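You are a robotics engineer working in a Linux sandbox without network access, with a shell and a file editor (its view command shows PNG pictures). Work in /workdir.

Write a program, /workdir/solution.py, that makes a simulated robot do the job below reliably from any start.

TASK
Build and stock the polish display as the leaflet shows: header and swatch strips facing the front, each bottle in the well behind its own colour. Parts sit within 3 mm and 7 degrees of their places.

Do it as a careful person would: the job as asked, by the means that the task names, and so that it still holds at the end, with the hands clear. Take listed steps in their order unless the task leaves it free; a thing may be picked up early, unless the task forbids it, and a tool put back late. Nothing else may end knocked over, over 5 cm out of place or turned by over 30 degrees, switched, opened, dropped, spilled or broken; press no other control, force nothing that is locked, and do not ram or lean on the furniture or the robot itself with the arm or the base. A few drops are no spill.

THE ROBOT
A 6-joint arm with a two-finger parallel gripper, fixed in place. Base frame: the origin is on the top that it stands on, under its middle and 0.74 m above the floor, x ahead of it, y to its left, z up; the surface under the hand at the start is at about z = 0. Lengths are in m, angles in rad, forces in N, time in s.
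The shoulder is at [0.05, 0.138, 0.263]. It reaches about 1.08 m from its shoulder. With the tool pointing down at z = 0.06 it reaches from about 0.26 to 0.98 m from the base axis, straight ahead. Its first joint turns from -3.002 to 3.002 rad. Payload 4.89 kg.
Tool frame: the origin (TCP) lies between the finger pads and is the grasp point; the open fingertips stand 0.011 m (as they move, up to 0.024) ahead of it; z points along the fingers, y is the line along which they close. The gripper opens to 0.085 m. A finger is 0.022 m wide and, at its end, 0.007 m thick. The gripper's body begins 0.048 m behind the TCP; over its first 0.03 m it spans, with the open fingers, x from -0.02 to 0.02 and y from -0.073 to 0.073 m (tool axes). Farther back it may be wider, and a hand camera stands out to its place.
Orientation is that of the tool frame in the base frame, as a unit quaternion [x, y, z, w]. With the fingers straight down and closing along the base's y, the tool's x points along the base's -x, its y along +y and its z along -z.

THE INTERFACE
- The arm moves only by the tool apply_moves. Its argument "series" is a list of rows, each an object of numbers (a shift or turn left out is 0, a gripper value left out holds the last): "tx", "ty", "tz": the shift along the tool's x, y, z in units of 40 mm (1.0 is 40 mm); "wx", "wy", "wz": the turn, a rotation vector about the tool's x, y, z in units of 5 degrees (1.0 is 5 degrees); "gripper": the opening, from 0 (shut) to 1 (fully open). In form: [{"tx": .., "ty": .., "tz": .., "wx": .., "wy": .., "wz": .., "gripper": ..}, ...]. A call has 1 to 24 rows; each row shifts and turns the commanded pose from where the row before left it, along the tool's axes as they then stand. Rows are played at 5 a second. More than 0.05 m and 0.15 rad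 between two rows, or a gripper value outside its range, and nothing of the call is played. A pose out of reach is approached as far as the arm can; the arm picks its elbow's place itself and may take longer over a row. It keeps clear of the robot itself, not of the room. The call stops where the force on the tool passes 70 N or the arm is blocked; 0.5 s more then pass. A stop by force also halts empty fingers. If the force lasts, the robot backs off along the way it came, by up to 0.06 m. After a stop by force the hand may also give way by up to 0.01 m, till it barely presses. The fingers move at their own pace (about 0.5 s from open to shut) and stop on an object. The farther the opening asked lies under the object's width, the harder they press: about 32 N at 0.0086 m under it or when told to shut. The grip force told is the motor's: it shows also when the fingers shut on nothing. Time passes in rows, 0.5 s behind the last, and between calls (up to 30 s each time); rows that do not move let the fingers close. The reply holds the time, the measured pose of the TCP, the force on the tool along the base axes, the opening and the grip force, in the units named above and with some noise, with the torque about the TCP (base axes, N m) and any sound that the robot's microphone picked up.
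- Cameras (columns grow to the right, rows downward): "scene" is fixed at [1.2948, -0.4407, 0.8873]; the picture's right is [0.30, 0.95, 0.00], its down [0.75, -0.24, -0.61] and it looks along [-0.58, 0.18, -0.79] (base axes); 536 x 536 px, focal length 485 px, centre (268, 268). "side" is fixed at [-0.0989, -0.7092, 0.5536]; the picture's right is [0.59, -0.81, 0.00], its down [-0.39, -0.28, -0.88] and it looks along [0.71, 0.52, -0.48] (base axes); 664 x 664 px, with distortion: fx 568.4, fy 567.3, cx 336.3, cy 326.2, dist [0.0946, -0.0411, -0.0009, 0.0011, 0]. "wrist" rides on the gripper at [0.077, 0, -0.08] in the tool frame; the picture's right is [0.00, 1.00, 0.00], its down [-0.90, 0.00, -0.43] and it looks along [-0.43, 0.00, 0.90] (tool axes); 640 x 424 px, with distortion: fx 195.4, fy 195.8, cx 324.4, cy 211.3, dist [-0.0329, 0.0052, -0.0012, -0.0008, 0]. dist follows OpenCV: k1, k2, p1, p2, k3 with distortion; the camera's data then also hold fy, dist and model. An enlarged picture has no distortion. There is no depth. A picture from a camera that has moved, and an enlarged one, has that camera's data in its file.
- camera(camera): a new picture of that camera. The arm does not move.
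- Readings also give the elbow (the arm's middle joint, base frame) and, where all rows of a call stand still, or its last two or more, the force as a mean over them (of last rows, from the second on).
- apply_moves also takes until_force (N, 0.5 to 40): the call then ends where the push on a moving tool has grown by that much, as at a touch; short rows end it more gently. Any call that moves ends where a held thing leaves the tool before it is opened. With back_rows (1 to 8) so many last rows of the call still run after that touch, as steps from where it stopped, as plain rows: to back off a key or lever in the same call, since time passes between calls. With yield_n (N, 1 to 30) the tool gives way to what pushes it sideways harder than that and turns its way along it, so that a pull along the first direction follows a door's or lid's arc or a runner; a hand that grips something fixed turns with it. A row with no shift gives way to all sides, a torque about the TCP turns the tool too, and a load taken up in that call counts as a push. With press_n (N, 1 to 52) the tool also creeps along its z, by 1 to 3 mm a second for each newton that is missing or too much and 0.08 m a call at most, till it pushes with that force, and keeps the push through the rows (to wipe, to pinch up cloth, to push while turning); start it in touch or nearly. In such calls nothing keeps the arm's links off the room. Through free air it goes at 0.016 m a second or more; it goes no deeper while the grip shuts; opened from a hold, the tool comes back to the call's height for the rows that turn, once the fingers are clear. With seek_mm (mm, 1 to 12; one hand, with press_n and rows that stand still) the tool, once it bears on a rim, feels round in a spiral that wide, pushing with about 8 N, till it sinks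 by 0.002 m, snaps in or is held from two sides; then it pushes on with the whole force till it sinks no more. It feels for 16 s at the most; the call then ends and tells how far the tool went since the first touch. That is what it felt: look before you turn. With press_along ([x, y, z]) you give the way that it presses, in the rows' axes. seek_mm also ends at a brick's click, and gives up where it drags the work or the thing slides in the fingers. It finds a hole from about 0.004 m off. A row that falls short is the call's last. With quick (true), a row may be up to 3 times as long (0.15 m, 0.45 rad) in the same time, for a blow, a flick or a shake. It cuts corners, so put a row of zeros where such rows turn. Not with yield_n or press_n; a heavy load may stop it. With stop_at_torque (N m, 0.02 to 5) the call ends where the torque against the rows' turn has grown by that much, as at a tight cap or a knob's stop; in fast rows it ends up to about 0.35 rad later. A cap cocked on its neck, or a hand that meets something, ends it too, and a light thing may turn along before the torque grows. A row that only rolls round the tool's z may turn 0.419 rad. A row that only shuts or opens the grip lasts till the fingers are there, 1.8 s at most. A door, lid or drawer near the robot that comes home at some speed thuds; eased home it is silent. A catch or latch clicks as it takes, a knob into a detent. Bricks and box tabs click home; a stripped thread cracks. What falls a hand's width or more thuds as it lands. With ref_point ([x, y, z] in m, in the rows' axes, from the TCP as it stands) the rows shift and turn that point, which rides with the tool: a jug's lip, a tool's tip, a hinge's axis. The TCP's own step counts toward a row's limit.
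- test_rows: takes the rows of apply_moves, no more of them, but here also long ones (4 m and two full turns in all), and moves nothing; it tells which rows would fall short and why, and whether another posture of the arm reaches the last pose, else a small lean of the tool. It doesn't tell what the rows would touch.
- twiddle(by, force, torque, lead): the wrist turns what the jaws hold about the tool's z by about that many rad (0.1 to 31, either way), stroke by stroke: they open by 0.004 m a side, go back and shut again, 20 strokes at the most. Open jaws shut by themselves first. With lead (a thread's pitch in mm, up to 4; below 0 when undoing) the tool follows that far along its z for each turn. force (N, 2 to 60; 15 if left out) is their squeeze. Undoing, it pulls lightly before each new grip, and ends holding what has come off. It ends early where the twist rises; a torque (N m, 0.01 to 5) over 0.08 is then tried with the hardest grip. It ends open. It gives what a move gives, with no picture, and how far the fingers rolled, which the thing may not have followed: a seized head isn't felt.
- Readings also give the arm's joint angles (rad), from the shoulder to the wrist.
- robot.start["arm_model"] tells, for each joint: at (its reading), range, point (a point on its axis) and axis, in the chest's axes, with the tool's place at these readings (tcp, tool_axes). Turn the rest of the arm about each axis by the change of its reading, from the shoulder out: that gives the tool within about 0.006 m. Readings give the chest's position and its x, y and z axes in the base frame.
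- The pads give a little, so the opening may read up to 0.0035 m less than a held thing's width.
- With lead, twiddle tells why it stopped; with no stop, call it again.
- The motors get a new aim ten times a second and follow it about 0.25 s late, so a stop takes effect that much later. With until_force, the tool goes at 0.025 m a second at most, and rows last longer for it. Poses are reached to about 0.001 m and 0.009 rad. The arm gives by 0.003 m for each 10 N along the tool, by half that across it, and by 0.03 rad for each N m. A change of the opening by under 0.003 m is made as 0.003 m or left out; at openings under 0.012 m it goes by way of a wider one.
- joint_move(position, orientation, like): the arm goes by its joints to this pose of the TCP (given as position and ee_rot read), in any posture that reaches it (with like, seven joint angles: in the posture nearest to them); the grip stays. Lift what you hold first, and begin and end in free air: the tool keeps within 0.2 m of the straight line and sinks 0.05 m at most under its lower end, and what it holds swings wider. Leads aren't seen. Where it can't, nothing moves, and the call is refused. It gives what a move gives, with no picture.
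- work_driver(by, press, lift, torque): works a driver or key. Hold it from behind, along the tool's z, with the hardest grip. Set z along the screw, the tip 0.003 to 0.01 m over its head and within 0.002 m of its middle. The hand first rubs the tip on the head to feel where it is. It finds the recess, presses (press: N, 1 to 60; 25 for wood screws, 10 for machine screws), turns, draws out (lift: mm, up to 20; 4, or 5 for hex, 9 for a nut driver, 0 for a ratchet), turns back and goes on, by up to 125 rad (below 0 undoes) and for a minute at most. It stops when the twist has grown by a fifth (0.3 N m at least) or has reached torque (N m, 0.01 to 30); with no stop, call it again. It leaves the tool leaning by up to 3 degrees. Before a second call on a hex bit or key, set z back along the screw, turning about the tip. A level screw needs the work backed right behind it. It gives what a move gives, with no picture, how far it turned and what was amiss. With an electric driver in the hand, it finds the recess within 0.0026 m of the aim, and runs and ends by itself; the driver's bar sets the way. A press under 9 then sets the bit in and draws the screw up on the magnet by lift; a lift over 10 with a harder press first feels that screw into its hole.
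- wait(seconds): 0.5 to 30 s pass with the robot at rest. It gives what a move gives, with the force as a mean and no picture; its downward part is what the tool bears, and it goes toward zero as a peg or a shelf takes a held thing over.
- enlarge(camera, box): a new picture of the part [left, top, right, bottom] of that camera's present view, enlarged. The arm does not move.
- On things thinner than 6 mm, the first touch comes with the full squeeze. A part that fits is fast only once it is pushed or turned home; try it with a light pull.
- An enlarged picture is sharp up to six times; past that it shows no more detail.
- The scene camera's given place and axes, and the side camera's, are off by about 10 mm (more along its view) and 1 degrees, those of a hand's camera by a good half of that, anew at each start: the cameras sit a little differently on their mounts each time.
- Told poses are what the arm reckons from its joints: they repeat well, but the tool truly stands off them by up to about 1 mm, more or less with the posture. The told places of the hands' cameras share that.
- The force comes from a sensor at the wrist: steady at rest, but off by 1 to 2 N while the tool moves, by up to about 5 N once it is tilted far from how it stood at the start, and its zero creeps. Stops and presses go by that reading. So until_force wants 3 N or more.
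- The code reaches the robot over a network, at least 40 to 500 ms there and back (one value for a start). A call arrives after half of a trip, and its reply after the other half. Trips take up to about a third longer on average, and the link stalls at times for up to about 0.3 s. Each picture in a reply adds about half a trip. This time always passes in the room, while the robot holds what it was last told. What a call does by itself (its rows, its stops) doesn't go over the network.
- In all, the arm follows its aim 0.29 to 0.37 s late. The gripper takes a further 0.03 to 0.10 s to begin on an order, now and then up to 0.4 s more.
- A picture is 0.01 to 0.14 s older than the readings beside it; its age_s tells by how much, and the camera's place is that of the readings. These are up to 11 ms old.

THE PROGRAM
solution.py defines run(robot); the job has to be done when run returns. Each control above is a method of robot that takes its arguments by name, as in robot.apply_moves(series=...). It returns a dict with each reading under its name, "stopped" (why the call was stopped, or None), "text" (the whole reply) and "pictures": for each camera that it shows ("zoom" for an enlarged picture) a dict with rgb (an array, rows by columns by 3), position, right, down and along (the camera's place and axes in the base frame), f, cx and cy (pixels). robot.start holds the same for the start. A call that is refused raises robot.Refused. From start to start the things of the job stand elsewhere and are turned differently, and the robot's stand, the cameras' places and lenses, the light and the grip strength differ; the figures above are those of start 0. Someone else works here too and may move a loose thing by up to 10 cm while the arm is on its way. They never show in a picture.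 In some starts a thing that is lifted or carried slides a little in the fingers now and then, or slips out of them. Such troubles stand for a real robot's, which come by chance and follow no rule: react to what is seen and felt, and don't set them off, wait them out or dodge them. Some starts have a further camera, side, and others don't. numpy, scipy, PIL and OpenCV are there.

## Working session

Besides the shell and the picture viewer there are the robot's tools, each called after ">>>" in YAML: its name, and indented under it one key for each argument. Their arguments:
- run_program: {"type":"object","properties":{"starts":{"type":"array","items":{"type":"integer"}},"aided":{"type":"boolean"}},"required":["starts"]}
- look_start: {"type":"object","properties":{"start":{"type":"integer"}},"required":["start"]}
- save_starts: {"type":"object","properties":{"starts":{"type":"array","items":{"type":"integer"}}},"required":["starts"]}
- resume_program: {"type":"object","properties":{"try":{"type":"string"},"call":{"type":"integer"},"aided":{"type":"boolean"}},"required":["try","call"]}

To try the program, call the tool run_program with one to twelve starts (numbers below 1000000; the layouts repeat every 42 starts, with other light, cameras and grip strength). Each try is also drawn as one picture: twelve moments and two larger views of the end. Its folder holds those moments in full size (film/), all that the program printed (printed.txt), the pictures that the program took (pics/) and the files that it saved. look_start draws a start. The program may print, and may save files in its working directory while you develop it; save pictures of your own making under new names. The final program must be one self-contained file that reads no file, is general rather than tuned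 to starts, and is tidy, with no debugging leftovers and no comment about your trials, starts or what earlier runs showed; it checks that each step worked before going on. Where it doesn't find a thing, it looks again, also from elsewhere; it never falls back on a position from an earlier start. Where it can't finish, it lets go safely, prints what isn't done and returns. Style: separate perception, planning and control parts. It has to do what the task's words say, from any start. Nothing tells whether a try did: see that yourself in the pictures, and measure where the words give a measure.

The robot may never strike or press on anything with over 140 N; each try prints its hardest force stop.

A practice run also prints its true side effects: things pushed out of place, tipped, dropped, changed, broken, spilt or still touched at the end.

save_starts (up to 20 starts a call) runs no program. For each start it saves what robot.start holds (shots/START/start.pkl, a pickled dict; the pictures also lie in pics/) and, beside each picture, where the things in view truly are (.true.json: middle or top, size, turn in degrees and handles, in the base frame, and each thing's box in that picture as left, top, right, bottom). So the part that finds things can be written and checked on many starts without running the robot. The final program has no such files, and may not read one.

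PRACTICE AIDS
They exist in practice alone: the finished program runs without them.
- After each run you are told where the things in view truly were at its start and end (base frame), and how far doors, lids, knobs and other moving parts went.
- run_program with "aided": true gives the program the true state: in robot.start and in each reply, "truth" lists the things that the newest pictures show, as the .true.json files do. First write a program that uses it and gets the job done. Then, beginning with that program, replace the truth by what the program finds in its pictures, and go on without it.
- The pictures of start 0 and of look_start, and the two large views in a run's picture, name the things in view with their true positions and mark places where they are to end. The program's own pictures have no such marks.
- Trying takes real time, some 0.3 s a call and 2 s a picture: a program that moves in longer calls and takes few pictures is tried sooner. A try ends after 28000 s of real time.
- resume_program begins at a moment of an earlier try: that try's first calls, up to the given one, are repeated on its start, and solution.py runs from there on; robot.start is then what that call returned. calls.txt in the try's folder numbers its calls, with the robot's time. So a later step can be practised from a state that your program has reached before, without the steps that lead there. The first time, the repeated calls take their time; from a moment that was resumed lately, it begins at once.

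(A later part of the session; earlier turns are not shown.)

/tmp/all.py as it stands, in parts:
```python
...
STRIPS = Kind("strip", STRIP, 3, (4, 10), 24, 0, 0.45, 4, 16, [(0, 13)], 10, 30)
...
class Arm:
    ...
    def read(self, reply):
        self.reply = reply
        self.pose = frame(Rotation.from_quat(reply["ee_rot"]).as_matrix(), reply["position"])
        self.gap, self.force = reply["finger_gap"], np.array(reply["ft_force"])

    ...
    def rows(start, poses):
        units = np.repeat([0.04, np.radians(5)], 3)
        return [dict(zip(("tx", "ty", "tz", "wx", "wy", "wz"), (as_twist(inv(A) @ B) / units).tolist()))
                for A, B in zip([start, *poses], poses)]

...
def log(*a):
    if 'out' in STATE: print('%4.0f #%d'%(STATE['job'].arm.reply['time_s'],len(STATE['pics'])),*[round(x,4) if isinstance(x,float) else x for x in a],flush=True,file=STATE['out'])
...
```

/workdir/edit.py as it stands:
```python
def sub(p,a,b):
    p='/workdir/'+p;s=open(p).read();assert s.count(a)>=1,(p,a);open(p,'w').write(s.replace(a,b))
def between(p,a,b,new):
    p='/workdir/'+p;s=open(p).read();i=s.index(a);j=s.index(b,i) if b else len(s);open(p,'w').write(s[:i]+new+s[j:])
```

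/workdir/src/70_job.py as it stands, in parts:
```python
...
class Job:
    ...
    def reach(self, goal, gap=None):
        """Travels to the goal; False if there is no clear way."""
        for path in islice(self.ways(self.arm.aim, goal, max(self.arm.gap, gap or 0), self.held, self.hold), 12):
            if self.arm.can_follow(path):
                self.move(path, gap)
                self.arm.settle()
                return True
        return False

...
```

>>> run_program:
  starts: [29,33,4,16,7,25]
  aided: true

```text
start 29: the program ran to its end; ended at 420 s after 309 calls; force stops 0; side effects: none; picture: runs/025_start29/film.png
truly, at the start (base frame, m): display base middle [0.636, -0.198, 0.01], turned -175.0 degrees; stepped side middle [0.921, -0.206, 0.061], turned -5.0 degrees; display tier middle [0.983, -0.426, 0.023], turned 174.0 degrees; stepped side middle [1.015, -0.268, 0.061], turned -5.0 degrees; display tier middle [0.98, -0.323, 0.023], turned 175.0 degrees; header panel middle [0.975, -0.158, 0.065], turned -5.0 degrees; red lacquer bottle middle [0.234, -0.182, 0.042], turned 0.0 degrees; pink lacquer bottle middle [0.39, -0.182, 0.042], turned 0.0 degrees; orange lacquer bottle middle [0.311, -0.398, 0.042], turned 0.0 degrees; yellow lacquer bottle middle [0.233, -0.326, 0.042], turned 0.0 degrees; cream swatch strip middle [0.633, -0.353, 0.017], turned 1.0 degrees; purple lacquer bottle middle [0.389, -0.398, 0.042], turned 0.0 degrees; blue lacquer bottle middle [0.311, -0.326, 0.042], turned 0.0 degrees; teal lacquer bottle middle [0.234, -0.254, 0.042], turned 0.0 degrees; green lacquer bottle middle [0.312, -0.254, 0.042], turned 0.0 degrees; silver swatch strip middle [0.635, -0.421, 0.017],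 turned 1.0 degrees
truly, at the end (base frame, m): display base middle [0.636, -0.198, 0.01], turned -175.0 degrees; stepped side middle [0.751, -0.215, 0.063], turned -85.0 degrees; display tier middle [0.641, -0.243, 0.097], turned -175.0 degrees; stepped side middle [0.528, -0.235, 0.063], turned -85.0 degrees; display tier middle [0.635, -0.187, 0.062], turned -175.0 degrees; header panel middle [0.975, -0.158, 0.065], turned -5.0 degrees; red lacquer bottle middle [0.234, -0.182, 0.042], turned 0.0 degrees; pink lacquer bottle middle [0.39, -0.182, 0.042], turned 0.0 degrees; orange lacquer bottle middle [0.311, -0.398, 0.042], turned 0.0 degrees; yellow lacquer bottle middle [0.233, -0.326, 0.042], turned 0.0 degrees; cream swatch strip middle [0.629, -0.113, 0.025], turned -175.0 degrees; purple lacquer bottle middle [0.389, -0.398, 0.042], turned 0.0 degrees; blue lacquer bottle middle [0.311, -0.326, 0.042], turned 0.0 degrees; teal lacquer bottle middle [0.234, -0.254, 0.042], turned 0.0 degrees; green lacquer bottle middle [0.312, -0.254, 0.042], turned 0.0 degrees; silver swatch strip middle [0.634, -0.168, 0.074], turned -175.0 degrees
Stopped: strips only
Not done: bottle 1 of the bottom row

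start 33: the program ran to its end; ended at 514 s after 321 calls; force stops 0; side effects: none; picture: runs/025_start33/film.png
truly, at the start (base frame, m): display base middle [0.691, -0.271, 0.01], turned -180.0 degrees; stepped side middle [0.929, -0.268, 0.061], turned -2.0 degrees; display tier middle [0.97, -0.473, 0.023], turned -2.0 degrees; stepped side middle [1.026, -0.325, 0.061], turned -2.0 degrees; display tier middle [0.974, -0.39, 0.023], turned -2.0 degrees; header panel middle [0.981, -0.217, 0.065], turned -2.0 degrees; red lacquer bottle middle [0.224, -0.225, 0.042], turned 2.0 degrees; pink lacquer bottle middle [0.391, -0.228, 0.042], turned 162.0 degrees; orange lacquer bottle middle [0.308, -0.439, 0.042], turned 2.0 degrees; yellow lacquer bottle middle [0.228, -0.369, 0.042], turned 2.0 degrees; cream swatch strip middle [0.64, -0.408, 0.017], turned 1.0 degrees; purple lacquer bottle middle [0.386, -0.437, 0.042], turned 2.0 degrees; blue lacquer bottle middle [0.306, -0.367, 0.042], turned 2.0 degrees; teal lacquer bottle middle [0.226, -0.297, 0.042], turned 2.0 degrees; green lacquer bottle middle [0.304, -0.295, 0.042], turned 2.0 degrees; silver swatch strip middle [0.642, -0.476, 0.017], turned 1.0 degrees
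truly, at the end (base frame, m): display base middle [0.691, -0.271, 0.01], turned -180.0 degrees; stepped side middle [0.803, -0.299, 0.063], turned -90.0 degrees; display tier middle [0.69, -0.287, 0.093], turned 180.0 degrees; stepped side middle [0.579, -0.298, 0.063], turned -90.0 degrees; display tier middle [0.691, -0.26, 0.062], turned 180.0 degrees; header panel middle [0.981, -0.217, 0.065], turned -2.0 degrees; red lacquer bottle middle [0.224, -0.225, 0.042], turned 2.0 degrees; pink lacquer bottle middle [0.391, -0.228, 0.042], turned 162.0 degrees; orange lacquer bottle middle [0.308, -0.439, 0.042], turned 2.0 degrees; yellow lacquer bottle middle [0.228, -0.369, 0.042], turned 2.0 degrees; cream swatch strip middle [0.64, -0.408, 0.017], turned 1.0 degrees; purple lacquer bottle middle [0.386, -0.437, 0.042], turned 2.0 degrees; blue lacquer bottle middle [0.306, -0.367, 0.042], turned 2.0 degrees; teal lacquer bottle middle [0.226, -0.297, 0.042], turned 2.0 degrees; green lacquer bottle middle [0.304, -0.295, 0.042], turned 2.0 degrees; silver swatch strip middle [0.642, -0.476, 0.017], turned 1.0 degrees
top tier: it is not in the fingers
Stopped: strict
Not done: top tier

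start 4: the program ran to its end; ended at 476 s after 320 calls; force stops 0; side effects: none; picture: runs/025_start4/film.png
truly, at the start (base frame, m): display base middle [0.623, -0.196, 0.01], turned -3.0 degrees; stepped side middle [0.915, -0.219, 0.061], turned -3.0 degrees; display tier middle [0.956, -0.424, 0.023], turned -3.0 degrees; stepped side middle [1.012, -0.276, 0.061], turned -3.0 degrees; display tier middle [0.926, -0.331, 0.023], turned -7.0 degrees; header panel middle [0.967, -0.168, 0.065], turned -3.0 degrees; red lacquer bottle middle [0.201, -0.166, 0.042], turned 1.0 degrees; pink lacquer bottle middle [0.368, -0.169, 0.042], turned 59.0 degrees; orange lacquer bottle middle [0.282, -0.381, 0.042], turned 1.0 degrees; yellow lacquer bottle middle [0.203, -0.31, 0.042], turned 1.0 degrees; cream swatch strip middle [0.617, -0.35, 0.017], turned -8.0 degrees; purple lacquer bottle middle [0.36, -0.38, 0.042], turned 1.0 degrees; blue lacquer bottle middle [0.281, -0.309, 0.042], turned 1.0 degrees; teal lacquer bottle middle [0.202, -0.238, 0.042], turned 1.0 degrees; green lacquer bottle middle [0.28, -0.237, 0.042], turned 1.0 degrees; silver swatch strip middle [0.607, -0.417, 0.017], turned -8.0 degrees
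truly, at the end (base frame, m): display base middle [0.623, -0.196, 0.01], turned -3.0 degrees; stepped side middle [0.513, -0.162, 0.063], turned 87.0 degrees; display tier middle [0.626, -0.151, 0.097], turned -3.0 degrees; stepped side middle [0.737, -0.175, 0.063], turned 87.0 degrees; display tier middle [0.623, -0.207, 0.062], turned -3.0 degrees; header panel middle [0.967, -0.168, 0.065], turned -3.0 degrees; red lacquer bottle middle [0.201, -0.166, 0.042], turned 1.0 degrees; pink lacquer bottle middle [0.368, -0.169, 0.042], turned 59.0 degrees; orange lacquer bottle middle [0.282, -0.381, 0.042], turned 1.0 degrees; yellow lacquer bottle middle [0.203, -0.31, 0.042], turned 1.0 degrees; cream swatch strip middle [0.619, -0.281, 0.025], turned -3.0 degrees; purple lacquer bottle middle [0.36, -0.38, 0.042], turned 1.0 degrees; blue lacquer bottle middle [0.281, -0.309, 0.042], turned 1.0 degrees; teal lacquer bottle middle [0.202, -0.238, 0.042], turned 1.0 degrees; green lacquer bottle middle [0.28, -0.237, 0.042], turned 1.0 degrees; silver swatch strip middle [0.623, -0.226, 0.074], turned -3.0 degrees
bottom strip: it is not in the fingers
Stopped: strips only
Not done: bottle 1 of the bottom row

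start 16: the program ran to its end; ended at 777 s after 488 calls; force stops 0; side effects: none; picture: runs/025_start16/film.png
truly, at the start (base frame, m): display base middle [0.613, -0.247, 0.01], turned 8.0 degrees; stepped side middle [0.862, -0.251, 0.061], turned -2.0 degrees; display tier middle [0.831, -0.449, 0.023], turned -3.0 degrees; stepped side middle [0.96, -0.308, 0.061], turned -2.0 degrees; display tier middle [0.907, -0.373, 0.023], turned -2.0 degrees; header panel middle [0.915, -0.2, 0.065], turned -2.0 degrees; red lacquer bottle middle [0.19, -0.239, 0.042], turned -2.0 degrees; pink lacquer bottle middle [0.364, -0.237, 0.042], turned 48.0 degrees; orange lacquer bottle middle [0.258, -0.458, 0.042], turned -2.0 degrees; yellow lacquer bottle middle [0.184, -0.383, 0.042], turned -2.0 degrees; cream swatch strip middle [0.609, -0.409, 0.017], turned -1.0 degrees; purple lacquer bottle middle [0.336, -0.461, 0.042], turned -2.0 degrees; blue lacquer bottle middle [0.261, -0.386, 0.042], turned -2.0 degrees; teal lacquer bottle middle [0.187, -0.311, 0.042], turned -2.0 degrees; green lacquer bottle middle [0.264, -0.314, 0.042], turned -2.0 degrees; silver swatch strip middle [0.608, -0.477, 0.017], turned -1.0 degrees
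truly, at the end (base frame, m): display base middle [0.613, -0.247, 0.01], turned 8.0 degrees; stepped side middle [0.498, -0.236, 0.063], turned 99.0 degrees; display tier middle [0.615, -0.258, 0.062], turned 8.0 degrees; stepped side middle [0.72, -0.203, 0.063], turned 98.0 degrees; display tier middle [0.606, -0.202, 0.097], turned 8.0 degrees; header panel middle [0.915, -0.2, 0.065], turned -2.0 degrees; red lacquer bottle middle [0.19, -0.239, 0.042], turned -2.0 degrees; pink lacquer bottle middle [0.364, -0.237, 0.042], turned 48.0 degrees; orange lacquer bottle middle [0.258, -0.458, 0.042], turned -2.0 degrees; yellow lacquer bottle middle [0.184, -0.383, 0.042], turned -2.0 degrees; cream swatch strip middle [0.625, -0.332, 0.025], turned 8.0 degrees; purple lacquer bottle middle [0.336, -0.461, 0.042], turned -2.0 degrees; blue lacquer bottle middle [0.261, -0.386, 0.042], turned -2.0 degrees; teal lacquer bottle middle [0.187, -0.311, 0.042], turned -2.0 degrees; green lacquer bottle middle [0.264, -0.314, 0.042], turned -2.0 degrees; silver swatch strip middle [0.618, -0.277, 0.074], turned 8.0 degrees
bottom strip: it is not in the fingers
top strip: it was moved
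Stopped: strips only
Not done: bottle 1 of the bottom row

start 7: the program ran to its end; ended at 500 s after 321 calls; force stops 0; side effects: none; picture: runs/025_start7/film.png
truly, at the start (base frame, m): display base middle [0.693, -0.161, 0.01], turned 8.0 degrees; stepped side middle [0.937, -0.17, 0.061], turned 4.0 degrees; display tier middle [1.002, -0.369, 0.023], turned 4.0 degrees; stepped side middle [1.041, -0.216, 0.061], turned 4.0 degrees; display tier middle [0.996, -0.286, 0.023], turned 4.0 degrees; header panel middle [0.983, -0.114, 0.065], turned 4.0 degrees; red lacquer bottle middle [0.266, -0.114, 0.042], turned -9.0 degrees; pink lacquer bottle middle [0.42, -0.139, 0.042], turned -9.0 degrees; orange lacquer bottle middle [0.309, -0.34, 0.042], turned -9.0 degrees; yellow lacquer bottle middle [0.243, -0.256, 0.042], turned -9.0 degrees; cream swatch strip middle [0.69, -0.309, 0.017], turned 0.0 degrees; purple lacquer bottle middle [0.386, -0.352, 0.042], turned -9.0 degrees; blue lacquer bottle middle [0.32, -0.268, 0.042], turned -9.0 degrees; teal lacquer bottle middle [0.255, -0.185, 0.042], turned -9.0 degrees; green lacquer bottle middle [0.332, -0.197, 0.042], turned -9.0 degrees; silver swatch strip middle [0.69, -0.377, 0.017], turned 0.0 degrees
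truly, at the end (base frame, m): display base middle [0.693, -0.161, 0.01], turned 8.0 degrees; stepped side middle [0.578, -0.15, 0.063], turned 99.0 degrees; display tier middle [0.687, -0.115, 0.097], turned 9.0 degrees; stepped side middle [0.8, -0.116, 0.063], turned 98.0 degrees; display tier middle [0.694, -0.171, 0.062], turned 8.0 degrees; header panel middle [0.983, -0.114, 0.065], turned 4.0 degrees; red lacquer bottle middle [0.266, -0.114, 0.042], turned -9.0 degrees; pink lacquer bottle middle [0.42, -0.139, 0.042], turned -9.0 degrees; orange lacquer bottle middle [0.309, -0.34, 0.042], turned -9.0 degrees; yellow lacquer bottle middle [0.243, -0.256, 0.042], turned -9.0 degrees; cream swatch strip middle [0.705, -0.245, 0.025], turned 9.0 degrees; purple lacquer bottle middle [0.386, -0.352, 0.042], turned -9.0 degrees; blue lacquer bottle middle [0.32, -0.268, 0.042], turned -9.0 degrees; teal lacquer bottle middle [0.255, -0.185, 0.042], turned -9.0 degrees; green lacquer bottle middle [0.332, -0.197, 0.042], turned -9.0 degrees; silver swatch strip middle [0.697, -0.19, 0.074], turned 8.0 degrees
top strip: the fingers met something beside it
Stopped: strips only
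Not done: bottle 1 of the bottom row

start 25: the program crashed; ended at 787 s after 476 calls; force stops 0; side effects: none; picture: runs/025_start25/film.png
truly, at the start (base frame, m): display base middle [0.553, -0.24, 0.01], turned -4.0 degrees; stepped side middle [0.826, -0.261, 0.061], turned 4.0 degrees; display tier middle [0.85, -0.474, 0.023], turned 2.0 degrees; stepped side middle [0.93, -0.306, 0.061], turned 4.0 degrees; display tier middle [0.885, -0.377, 0.023], turned 4.0 degrees; header panel middle [0.872, -0.204, 0.065], turned 4.0 degrees; red lacquer bottle middle [0.188, -0.235, 0.042], turned 1.0 degrees; pink lacquer bottle middle [0.344, -0.234, 0.042], turned 1.0 degrees; orange lacquer bottle middle [0.268, -0.45, 0.042], turned 1.0 degrees; yellow lacquer bottle middle [0.189, -0.379, 0.042], turned 1.0 degrees; cream swatch strip middle [0.552, -0.399, 0.017], turned -10.0 degrees; purple lacquer bottle middle [0.346, -0.45, 0.042], turned 1.0 degrees; blue lacquer bottle middle [0.267, -0.378, 0.042], turned 1.0 degrees; teal lacquer bottle middle [0.189, -0.307, 0.042], turned 1.0 degrees; green lacquer bottle middle [0.267, -0.306, 0.042], turned 1.0 degrees; silver swatch strip middle [0.541, -0.466, 0.017], turned -10.0 degrees
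truly, at the end (base frame, m): display base middle [0.553, -0.24, 0.01], turned -4.0 degrees; stepped side middle [0.443, -0.205, 0.063], turned 86.0 degrees; display tier middle [0.556, -0.194, 0.097], turned -3.0 degrees; stepped side middle [0.667, -0.219, 0.063], turned 86.0 degrees; display tier middle [0.553, -0.251, 0.062], turned -4.0 degrees; header panel middle [0.872, -0.204, 0.065], turned 4.0 degrees; red lacquer bottle middle [0.188, -0.235, 0.042], turned 1.0 degrees; pink lacquer bottle middle [0.344, -0.234, 0.042], turned 1.0 degrees; orange lacquer bottle middle [0.268, -0.45, 0.042], turned 1.0 degrees; yellow lacquer bottle middle [0.189, -0.379, 0.042], turned 1.0 degrees; cream swatch strip middle [0.547, -0.325, 0.102], turned -92.0 degrees; purple lacquer bottle middle [0.346, -0.45, 0.042], turned 1.0 degrees; blue lacquer bottle middle [0.267, -0.378, 0.042], turned 1.0 degrees; teal lacquer bottle middle [0.189, -0.307, 0.042], turned 1.0 degrees; green lacquer bottle middle [0.267, -0.306, 0.042], turned 1.0 degrees; silver swatch strip middle [0.552, -0.268, 0.074], turned -4.0 degrees
bottom strip: it is not in the fingers
bottom strip: it lay out of the fingers' reach and was drawn forward
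bottom strip: there is no clear way
bottom strip: there is no clear way
bottom strip: there is no clear way
bottom strip: there is no clear way
bottom strip: it is not in the fingers
Traceback (most recent call last):
  File "solution.py", line 1836, in run
    job.build()
    ~~~~~~~~~^^
  File "solution.py", line 1898, in built
    try: build()
         ~~~~~^^
  File "solution.py", line 1826, in build
    self.install(step)
    ~~~~~~~~~~~~^^^^^^
  File "solution.py", line 1794, in install
    or tries_left and step.failures < 4 and self.attempt(step)):
                                            ~~~~~~~~~~~~^^^^^^
  File "solution.py", line 1774, in attempt
    self.stand_up(step)
    ~~~~~~~~~~~~~^^^^^^
  File "solution.py", line 1766, in stand_up
    if not self.world.read_plank(part, self.close_views(part)):
                                       ~~~~~~~~~~~~~~~~^^^^^^
  File "solution.py", line 1486, in close_views
    for turns in ((180,), (90, 270) * (tall or part.kind is STRIPS), (0,)):
                          ~~~~~~~~~~^~~~~~~~~~~~~~~~~~~~~~~~~~~~~~~
TypeError: can't multiply sequence by non-int of type 'numpy.bool'
```

```bash
cd /workdir && F='part \|  print\|  cam \|  play\|    truth\|display'; grep -v "$F" runs/025_start25/log.txt | sed -n '/pick bottom strip/,$p' | cut -c1-150 | grep -v "seated\|in hand" | head -42; echo; grep -v "part \|  print\|  cam \|  play\|    truth" runs/025_start33/log.txt | sed -n '/pick top tier/,$p' | cut -c1-150 | head -16; echo; grep -B3 -A4 "met some" runs/025_start7/log.txt | cut -c1-150; grep -h "HOOK\|plank\|raked" runs/025_start{4,16,7,29}/log.txt
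```

```text
 295 #76 pick bottom strip (551.9 -399.4 3.4 | -9.5 -0.0 -1.2) grasp (-4.3 -0.8 39.3 | -0.2 -10.0 -178.8) 0.0
 305 #77   confirm strip (0.1 0.7 0.0 | -0.0 0.0 1.9) 0.72
 324 #80   LOST at (547.9 -322.3 41.2 | -3.4 -0.0 -12.1) 0.0 None
 327 #80 SETBACK bottom strip it is not in the fingers (544.0 -313.5 129.5 | -1.4 -9.7 167.4) 0.016
 331 #80     TRUTH elsewhere cream swatch strip [0.547, -0.306, 0.022] -1.0 90
 331 #80     TRUTH tilt cream swatch strip [0.547, -0.306, 0.022] -1.0 90
 343 #83   below (-1.9 10.2 4.5 | 1.0 -1.3 -0.4) False 0.28
 358 #85   confirm strip (3.0 2.2 0.0 | -0.2 0.0 2.0) 0.21
 358 #85 zone [ 0.55 -0.32  0.04] ['strip', 'fallen strip'] [('strip', 0.75), ('strip', 0.68), ('strip', 0.68), ('strip', 0.6), ('strip', 0.59), ('str
 379 #89   study fallen strip (637.1 -307.1 22.1 | -90.6 3.6 90.0) 0.6241 True None
 379 #89   found again strip (637.1 -307.1 22.1 | -90.6 3.6 90.0) 0.62 None [-0.72 -0.78 -0.92]
 396 #89   raked (10.7 0.7 8.7 | -0.1 0.0 -0.1) stopped in row 8: the force on the tool changed by as much as was asked; the commanded pose now lies o
 398 #89 SETBACK bottom strip it lay out of the fingers' reach and was drawn forward (545.8 -328.7 67.0 | 86.6 -40.0 180.0) 0.0852
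 406 #89     TRUTH elsewhere cream swatch strip [0.546, -0.322, 0.022] -3.0 90
 412 #91   confirm fallen strip (-3.1 -0.0 1.1 | 0.0 1.4 0.1) 0.26
 412 #91 zone [ 0.64 -0.31  0.02] ['strip', 'fallen strip'] [('strip', 0.73), ('strip', 0.64), ('strip', 0.63), ('strip', 0.63), ('strip', 0.61), ('st
 431 #95   study fallen strip (635.9 -327.7 21.8 | -93.1 4.0 89.9) 0.6408 True None
 431 #95   found again fallen strip (635.9 -327.7 21.8 | -93.1 4.0 89.9) 0.64 None [-0.72 -0.78 -0.92]
 431 #95 pick bottom strip (635.9 -327.7 21.8 | -93.1 4.0 89.9) grasp (-0.0 25.0 95.3 | 90.0 65.0 180.0) 180.0
 431 #95 SETBACK bottom strip there is no clear way (607.0 -481.3 187.5 | 179.6 -4.8 -179.8) 0.0852
 451 #97 zone [ 0.64 -0.33  0.02] ['strip', 'fallen strip'] [('strip', 0.71), ('strip', 0.7), ('strip', 0.63), ('strip', 0.59), ('strip', 0.56), ('str
 471 #101   study fallen strip (635.8 -327.6 21.6 | -93.1 3.7 89.8) 0.6452 True None
 471 #101   found again fallen strip (635.8 -327.6 21.6 | -93.1 3.7 89.8) 0.65 None [-0.72 -0.78 -0.92]
 471 #101 pick bottom strip (635.8 -327.6 21.6 | -93.1 3.7 89.8) grasp (-0.0 24.9 93.3 | 90.0 70.0 180.0) 180.0
 471 #101 SETBACK bottom strip there is no clear way (613.5 -482.0 183.0 | -180.0 -7.3 179.9) 0.0852
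 490 #103 zone [ 0.64 -0.33  0.02] ['strip', 'fallen strip'] [('strip', 0.72), ('strip', 0.71), ('strip', 0.61), ('strip', 0.57), ('strip', 0.5), ('st
 510 #107   study fallen strip (635.8 -327.6 21.6 | -93.1 3.8 89.8) 0.6364 True None
 510 #107   found again fallen strip (635.8 -327.6 21.6 | -93.1 3.8 89.8) 0.64 None [-0.72 -0.78 -0.92]
 510 #107 pick bottom strip (635.8 -327.6 21.6 | -93.1 3.8 89.8) grasp (-0.0 24.9 93.3 | 90.0 70.0 180.0) 180.0
 510 #107 SETBACK bottom strip there is no clear way (608.1 -481.6 184.9 | 179.9 -5.3 179.8) 0.0852
 528 #109 zone [ 0.64 -0.33  0.02] ['strip', 'fallen strip'] [('strip', 0.71), ('strip', 0.71), ('strip', 0.66), ('strip', 0.61), ('strip', 0.54), ('s
 548 #113   study fallen strip (636.0 -327.6 21.7 | -93.1 3.0 89.8) 0.6503 True None
 548 #113   found again fallen strip (636.0 -327.6 21.7 | -93.1 3.0 89.8) 0.65 None [-0.72 -0.78 -0.92]
 548 #113 pick bottom strip (636.0 -327.6 21.7 | -93.1 3.0 89.8) grasp (-0.0 24.9 133.3 | 90.0 70.0 180.0) 180.0
 548 #113 SETBACK bottom strip there is no clear way (605.5 -481.0 186.5 | 180.0 -3.4 180.0) 0.0852
 548 #113 pick middle strip (540.6 -465.8 3.3 | -9.5 -0.1 -0.1) grasp (-4.3 -0.1 39.3 | -0.0 -10.0 -179.9) 0.0
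 572 #114   confirm strip (-0.0 -0.3 0.1 | -0.1 0.0 0.9) 0.71
 597 #121   down (0.2 -0.5 0.3 | 0.3 -0.1 -0.2) [ 0.5  1.8 10.3] [0.12, 0.27, 0.0] 
 602 #125 pick top strip (546.0 -434.1 3.5 | -9.6 0.0 -3.9) grasp (-4.3 -2.7 39.2 | -0.7 -10.0 -176.0) 0.0
 610 #126   confirm strip (0.1 -0.2 0.0 | 0.0 0.0 0.1) 0.62
 636 #133   down (0.1 -0.2 0.3 | 0.2 -0.0 0.0) [0.3 1.4 8.9] [0.0, 0.06, 0.01] 
 652 #139 zone [ 0.64 -0.33  0.02] ['strip', 'fallen strip'] [('strip', 0.6), ('strip', 0.53), ('strip', 0.53), ('strip', 0.47), ('strip', 0.46), ('st

 255 #64 pick top tier (970.4 -473.0 16.3 | -2.4 -0.0 -0.0) grasp (-11.9 0.0 24.8 | 0.0 -35.0 180.0) 0.0
 270 #65   confirm tier (0.1 0.3 -0.2 | -0.0 -0.0 -0.0) 0.59
 279 #68   in hand 3 (-0.3 -0.2 -5.5 | -0.1 1.5 -0.1) 0.61
 290 #68   LOST at (691.5 -317.0 146.7 | 180.0 -0.2 0.1) 0.0 stopped in row 12: the held thing left the tool; the commanded pose is now the measured o
 293 #68 SETBACK top tier it is not in the fingers (705.0 -317.1 225.5 | 180.0 -36.6 -179.9) 0.0616
 296 #68     TRUTH elsewhere display tier [0.69, -0.287, 0.093] 180.0 46
 296 #68     TRUTH tilt display tier [0.69, -0.287, 0.093] 180.0 46
 300 #70   below (0.3 -0.6 -0.2 | 0.1 -0.2 -3.4) False 0.11
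 308 #72   confirm tier (-1.4 0.9 0.6 | -0.1 0.0 -0.0) 0.2
 308 #72 zone [ 0.69 -0.32  0.15] ['tier'] []
 318 #74 zone [ 0.69 -0.32  0.15] ['tier'] []
 331 #76 zone [ 0.69 -0.4   0.  ] ['tier'] [('tier', 0.39)]
 348 #78 zone [ 1.02 -0.37  0.  ] ['tier'] []
 360 #80 zone [ 0.36 -0.37  0.  ] ['tier'] []
 360 #80 zone [ 0.69 -0.12  0.  ] ['tier'] []
 382 #82 zone [ 1.02 -0.07  0.  ] ['tier'] []

 400 #100 pick top strip (690.5 -344.3 3.4 | -0.1 -0.0 -1.3) grasp (-4.3 -0.9 39.3 | -0.2 -10.0 -178.7) 0.0
 410 #101   confirm strip (-1.7 1.6 0.0 | -0.3 0.0 1.1) 0.57
 413 #101   touch (1.8 -0.7 -9.3 | -0.1 0.1 0.1)
 415 #101 SETBACK top strip the fingers met something beside it (685.1 -344.1 83.1 | -0.9 -10.1 -178.9) 0.016
 424 #103   confirm strip (0.5 2.3 -0.2 | 0.1 0.0 -0.3) 0.24
 424 #103 zone [ 0.69 -0.34  0.  ] ['strip', 'fallen strip'] [('strip', 0.69), ('strip', 0.62), ('strip', 0.54), ('strip', 0.49)]
 453 #108   print [0.02 1.03]
 453 #108   study strip (690.7 -342.0 4.3 | -0.4 -0.1 -28.1) 0.5519 True [-0.51 -0.68 -1.44]
 117 #28 HOOK drop strip 0 where 0
 161 #35 HOOK drop strip 0 where 0
 117 #28 HOOK drop strip 1 where 0
 106 #28 HOOK drop strip 1 where 0
```

```bash
cd /workdir && python - <<'E'
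exec(open('edit.py').read())
J='src/70_job.py'
sub(J,"(90, 270) * (tall or part.kind is STRIPS)","(90, 270) if tall or part.kind is STRIPS else ()")
sub(J,"max(self.arm.gap, gap or 0)","gap or self.arm.gap")
E
cat > /tmp/st.py <<'E'
import re,glob,collections
picks=collections.Counter();rows=[]
for f in sorted(glob.glob('/workdir/runs/0*/log.txt')):
    n=f.split('/')[-2]
    if n<'018': continue
    cur=None
    for l in open(f):
        m=re.match(r'\s*(\d+) #\d+\s+(.*)',l)
        if not m: continue
        t,s=int(m[1]),m[2]
        if s.startswith('pick'):
            kind=[k for k in('side','tier','strip','bottle','header') if k in s][0];picks[kind]+=1
            cur=dict(n=n[1:3]+n[9:],kind=kind,t=t,ev=[],tilt=re.findall(r'\| \S+ (\S+) \S+\)',s)[-1]);rows.append(cur)
        elif cur and s.startswith('in hand'):
            v=[float(x) for x in re.findall(r'-?\d+\.\d+',s)];cur['ev'].append(('h',t,v[0],v[2],v[4]))
        elif cur and s.startswith('LOST'):
            v=[float(x) for x in re.findall(r'-?\d+\.\d+',s)];cur['ev'].append(('L',t,v[2],'left' in s))
        elif cur and s.startswith('confirm') and not cur['ev']: cur['t']=t
print(picks)
for r in rows:
    big=any(e[0]=='L' and (e[3] or r['kind']!='strip') or e[0]=='h' and (abs(e[2])>2.5 or abs(e[3])>2.5) for e in r['ev'])
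    if big and r['kind']!='bottle': print(r['n'],r['kind'],r['tilt'],*['%s%d:%s'%(e[0],e[1]-r['t'],'z%.0f'%e[2] if e[0]=='L' else '%.0f,%.0f'%e[2:4]) for e in r['ev']],end=' | ')
print();print('bottle',*[('%s%d:%s'%(e[0],e[1]-r['t'],'z%.0f'%e[2] if e[0]=='L' else '%.0f'%e[3])) for r in rows if r['kind']=='bottle' for e in r['ev'] if e[0]=='L' or abs(e[3])>2.5])
E
python /tmp/st.py
```

```text
Counter({'bottle': 354, 'strip': 273, 'tier': 116, 'side': 115, 'header': 42})
181 side -20.0 L12:z142 | 182 header -25.0 h14:-3,-3 | 1833 strip -10.0 L6:z34 | 1833 strip -10.0 L9:z129 | 184 side -25.0 L8:z34 | 185 strip -10.0 L10:z42 | 187 side -5.0 L9:z34 | 187 strip -10.0 L11:z42 | 187 header -25.0 h17:-2,-5 h34:-0,-0 | 191 side -20.0 h18:-2,-4 | 191 tier -10.0 h15:-0,-3 | 1929 side 25.0 L18:z49 | 1930 header -25.0 h18:-3,-0 | 1933 tier -25.0 h23:-1,-8 | 1933 header -20.0 h24:-1,-4 | 195 side -15.0 h24:-0,-7 | 195 strip -10.0 L10:z34 | 198 side -5.0 h25:-1,-17 | 199 side 0.0 h31:-2,-5 | 199 tier -10.0 h30:-1,-6 | 199 tier -20.0 h26:-1,-10 | 2013 strip -10.0 h8:3,-11 | 2013 strip -10.0 h8:1,-4 h13:-1,4 | 2013 header -25.0 h8:-0,-0 h11:-2,-3 | 2016 strip -10.0 h8:-1,5 | 2021 strip -10.0 h11:1,-4 h18:-1,5 | 2025 side 0.0 h11:-0,-0 h38:3,-8 | 2025 tier -5.0 L9:z46 | 2025 strip -10.0 L8:z33 | 2025 header -25.0 h9:12,-24 | 2029 side -5.0 h9:0,-0 h40:5,-9 | 2029 strip -10.0 h7:-0,2 h17:1,-3 | 2029 header -25.0 h7:0,-0 h18:4,0 | 204 side -5.0 h10:-1,-1 h39:0,-4 | 204 strip -10.0 h9:4,-12 | 204 strip -10.0 h9:4,-13 | 204 strip -10.0 h9:1,-2 L11:z101 | 204 strip -10.0 h9:-3,0 h15:1,2 | 207 header -25.0 h9:-1,-0 h16:-3,1 | 211 side 0.0 h10:0,0 h19:0,-4 | 2110 side 0.0 L8:z35 | 2110 side -5.0 h9:-1,1 h20:-0,-7 | 2110 side -25.0 L8:z35 | 2112 strip -10.0 h11:-2,-3 h19:-0,-0 | 2117 strip -10.0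 h7:-2,-3 h13:-0,1 | 2120 tier -15.0 h10:-0,0 h18:-0,-0 h36:0,-3 | 2132 strip -10.0 h11:-0,-0 L17:z104 | 2132 strip -10.0 h11:5,10 | 221 side 0.0 L9:z34 | 2212 strip -10.0 h11:-3,-2 h20:0,0 | 2214 strip 45.0 h9:0,-1 L14:z176 | 2220 tier -5.0 h10:0,-1 L16:z141 | 2220 strip -10.0 h9:-0,-0 L15:z70 | 2233 tier -25.0 h8:0,0 h20:-1,-6 | 2233 strip -10.0 L7:z35 | 2233 strip -10.0 L7:z34 | 2233 strip -10.0 h8:-0,-3 L13:z35 | 2236 side -5.0 h10:1,0 h19:1,-4 | 2236 tier -5.0 h10:0,0 h17:0,0 h34:0,-6 | 2236 strip -10.0 h9:-1,3 h16:0,0 | 2236 strip -20.0 h9:-2,3 h23:0,-0 | 241 tier -35.0 h9:0,-0 h17:-1,-7 | 241 header -25.0 h9:-0,-0 h18:-1,-10 | 2420 side 0.0 L9:z33 | 2433 side -5.0 h9:-1,0 h22:1,-3 | 2433 tier -25.0 h9:-0,0 L12:z166 | 2433 strip -10.0 h8:-0,-4 | 2433 strip -15.0 h7:2,-4 | 2525 tier -5.0 h9:0,0 h17:-0,-8 | 2525 strip 70.0 h8:0,0 L16:z171 | 2529 tier -30.0 h8:0,-0 h14:0,-7 | 2529 strip -9.9 h7:-0,0 h24:0,-8 | 2533 tier -35.0 h9:-0,-6 L20:z147 | 254 tier -25.0 h10:-0,0 h18:-1,-10 | 257 tier -20.0 h10:0,-0 h18:-0,-4 | 257 strip -9.9 h9:0,0 h23:-0,-9 | 
bottle h15:-17 h32:-5 h22:-3 L9:z33 L10:z33 h20:-5 L12:z33 L10:z33 L12:z34 h25:-4 h9:5 h15:-5 h9:6 h9:3 h9:3 h9:3 h15:-4 h9:3 h9:4 h9:3 h82:-3 h8:7 h9:4 h19:-4 h8:3 h11:4 h22:-4 h11:5 h19:-4 h12:3 h23:-3 h11:5 h19:-4 h11:4 h22:-4 h11:5 h22:-4 h11:5 h19:-4 h11:4 h23:-5 h11:4 h22:-4 h90:-4 h16:-3 h20:-3 h8:4 h17:-4 h8:5 h17:-4 h8:4 h17:-3 h8:4 h16:-3 h8:6 h8:6 h8:6 h13:-3 L7:z32 h8:-21 L13:z103 h48:-3 h18:-4 L9:z33 h10:3 h21:-3 h10:3 h18:-3 h10:3 h16:-3 L13:z103 h10:3 h22:-3 h10:3 h9:3 h8:3 h15:-3 h9:3 h14:-3 h9:3 h16:-3 h39:-3 h10:3 h22:-3 h10:3 L8:z33 h9:-4
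```

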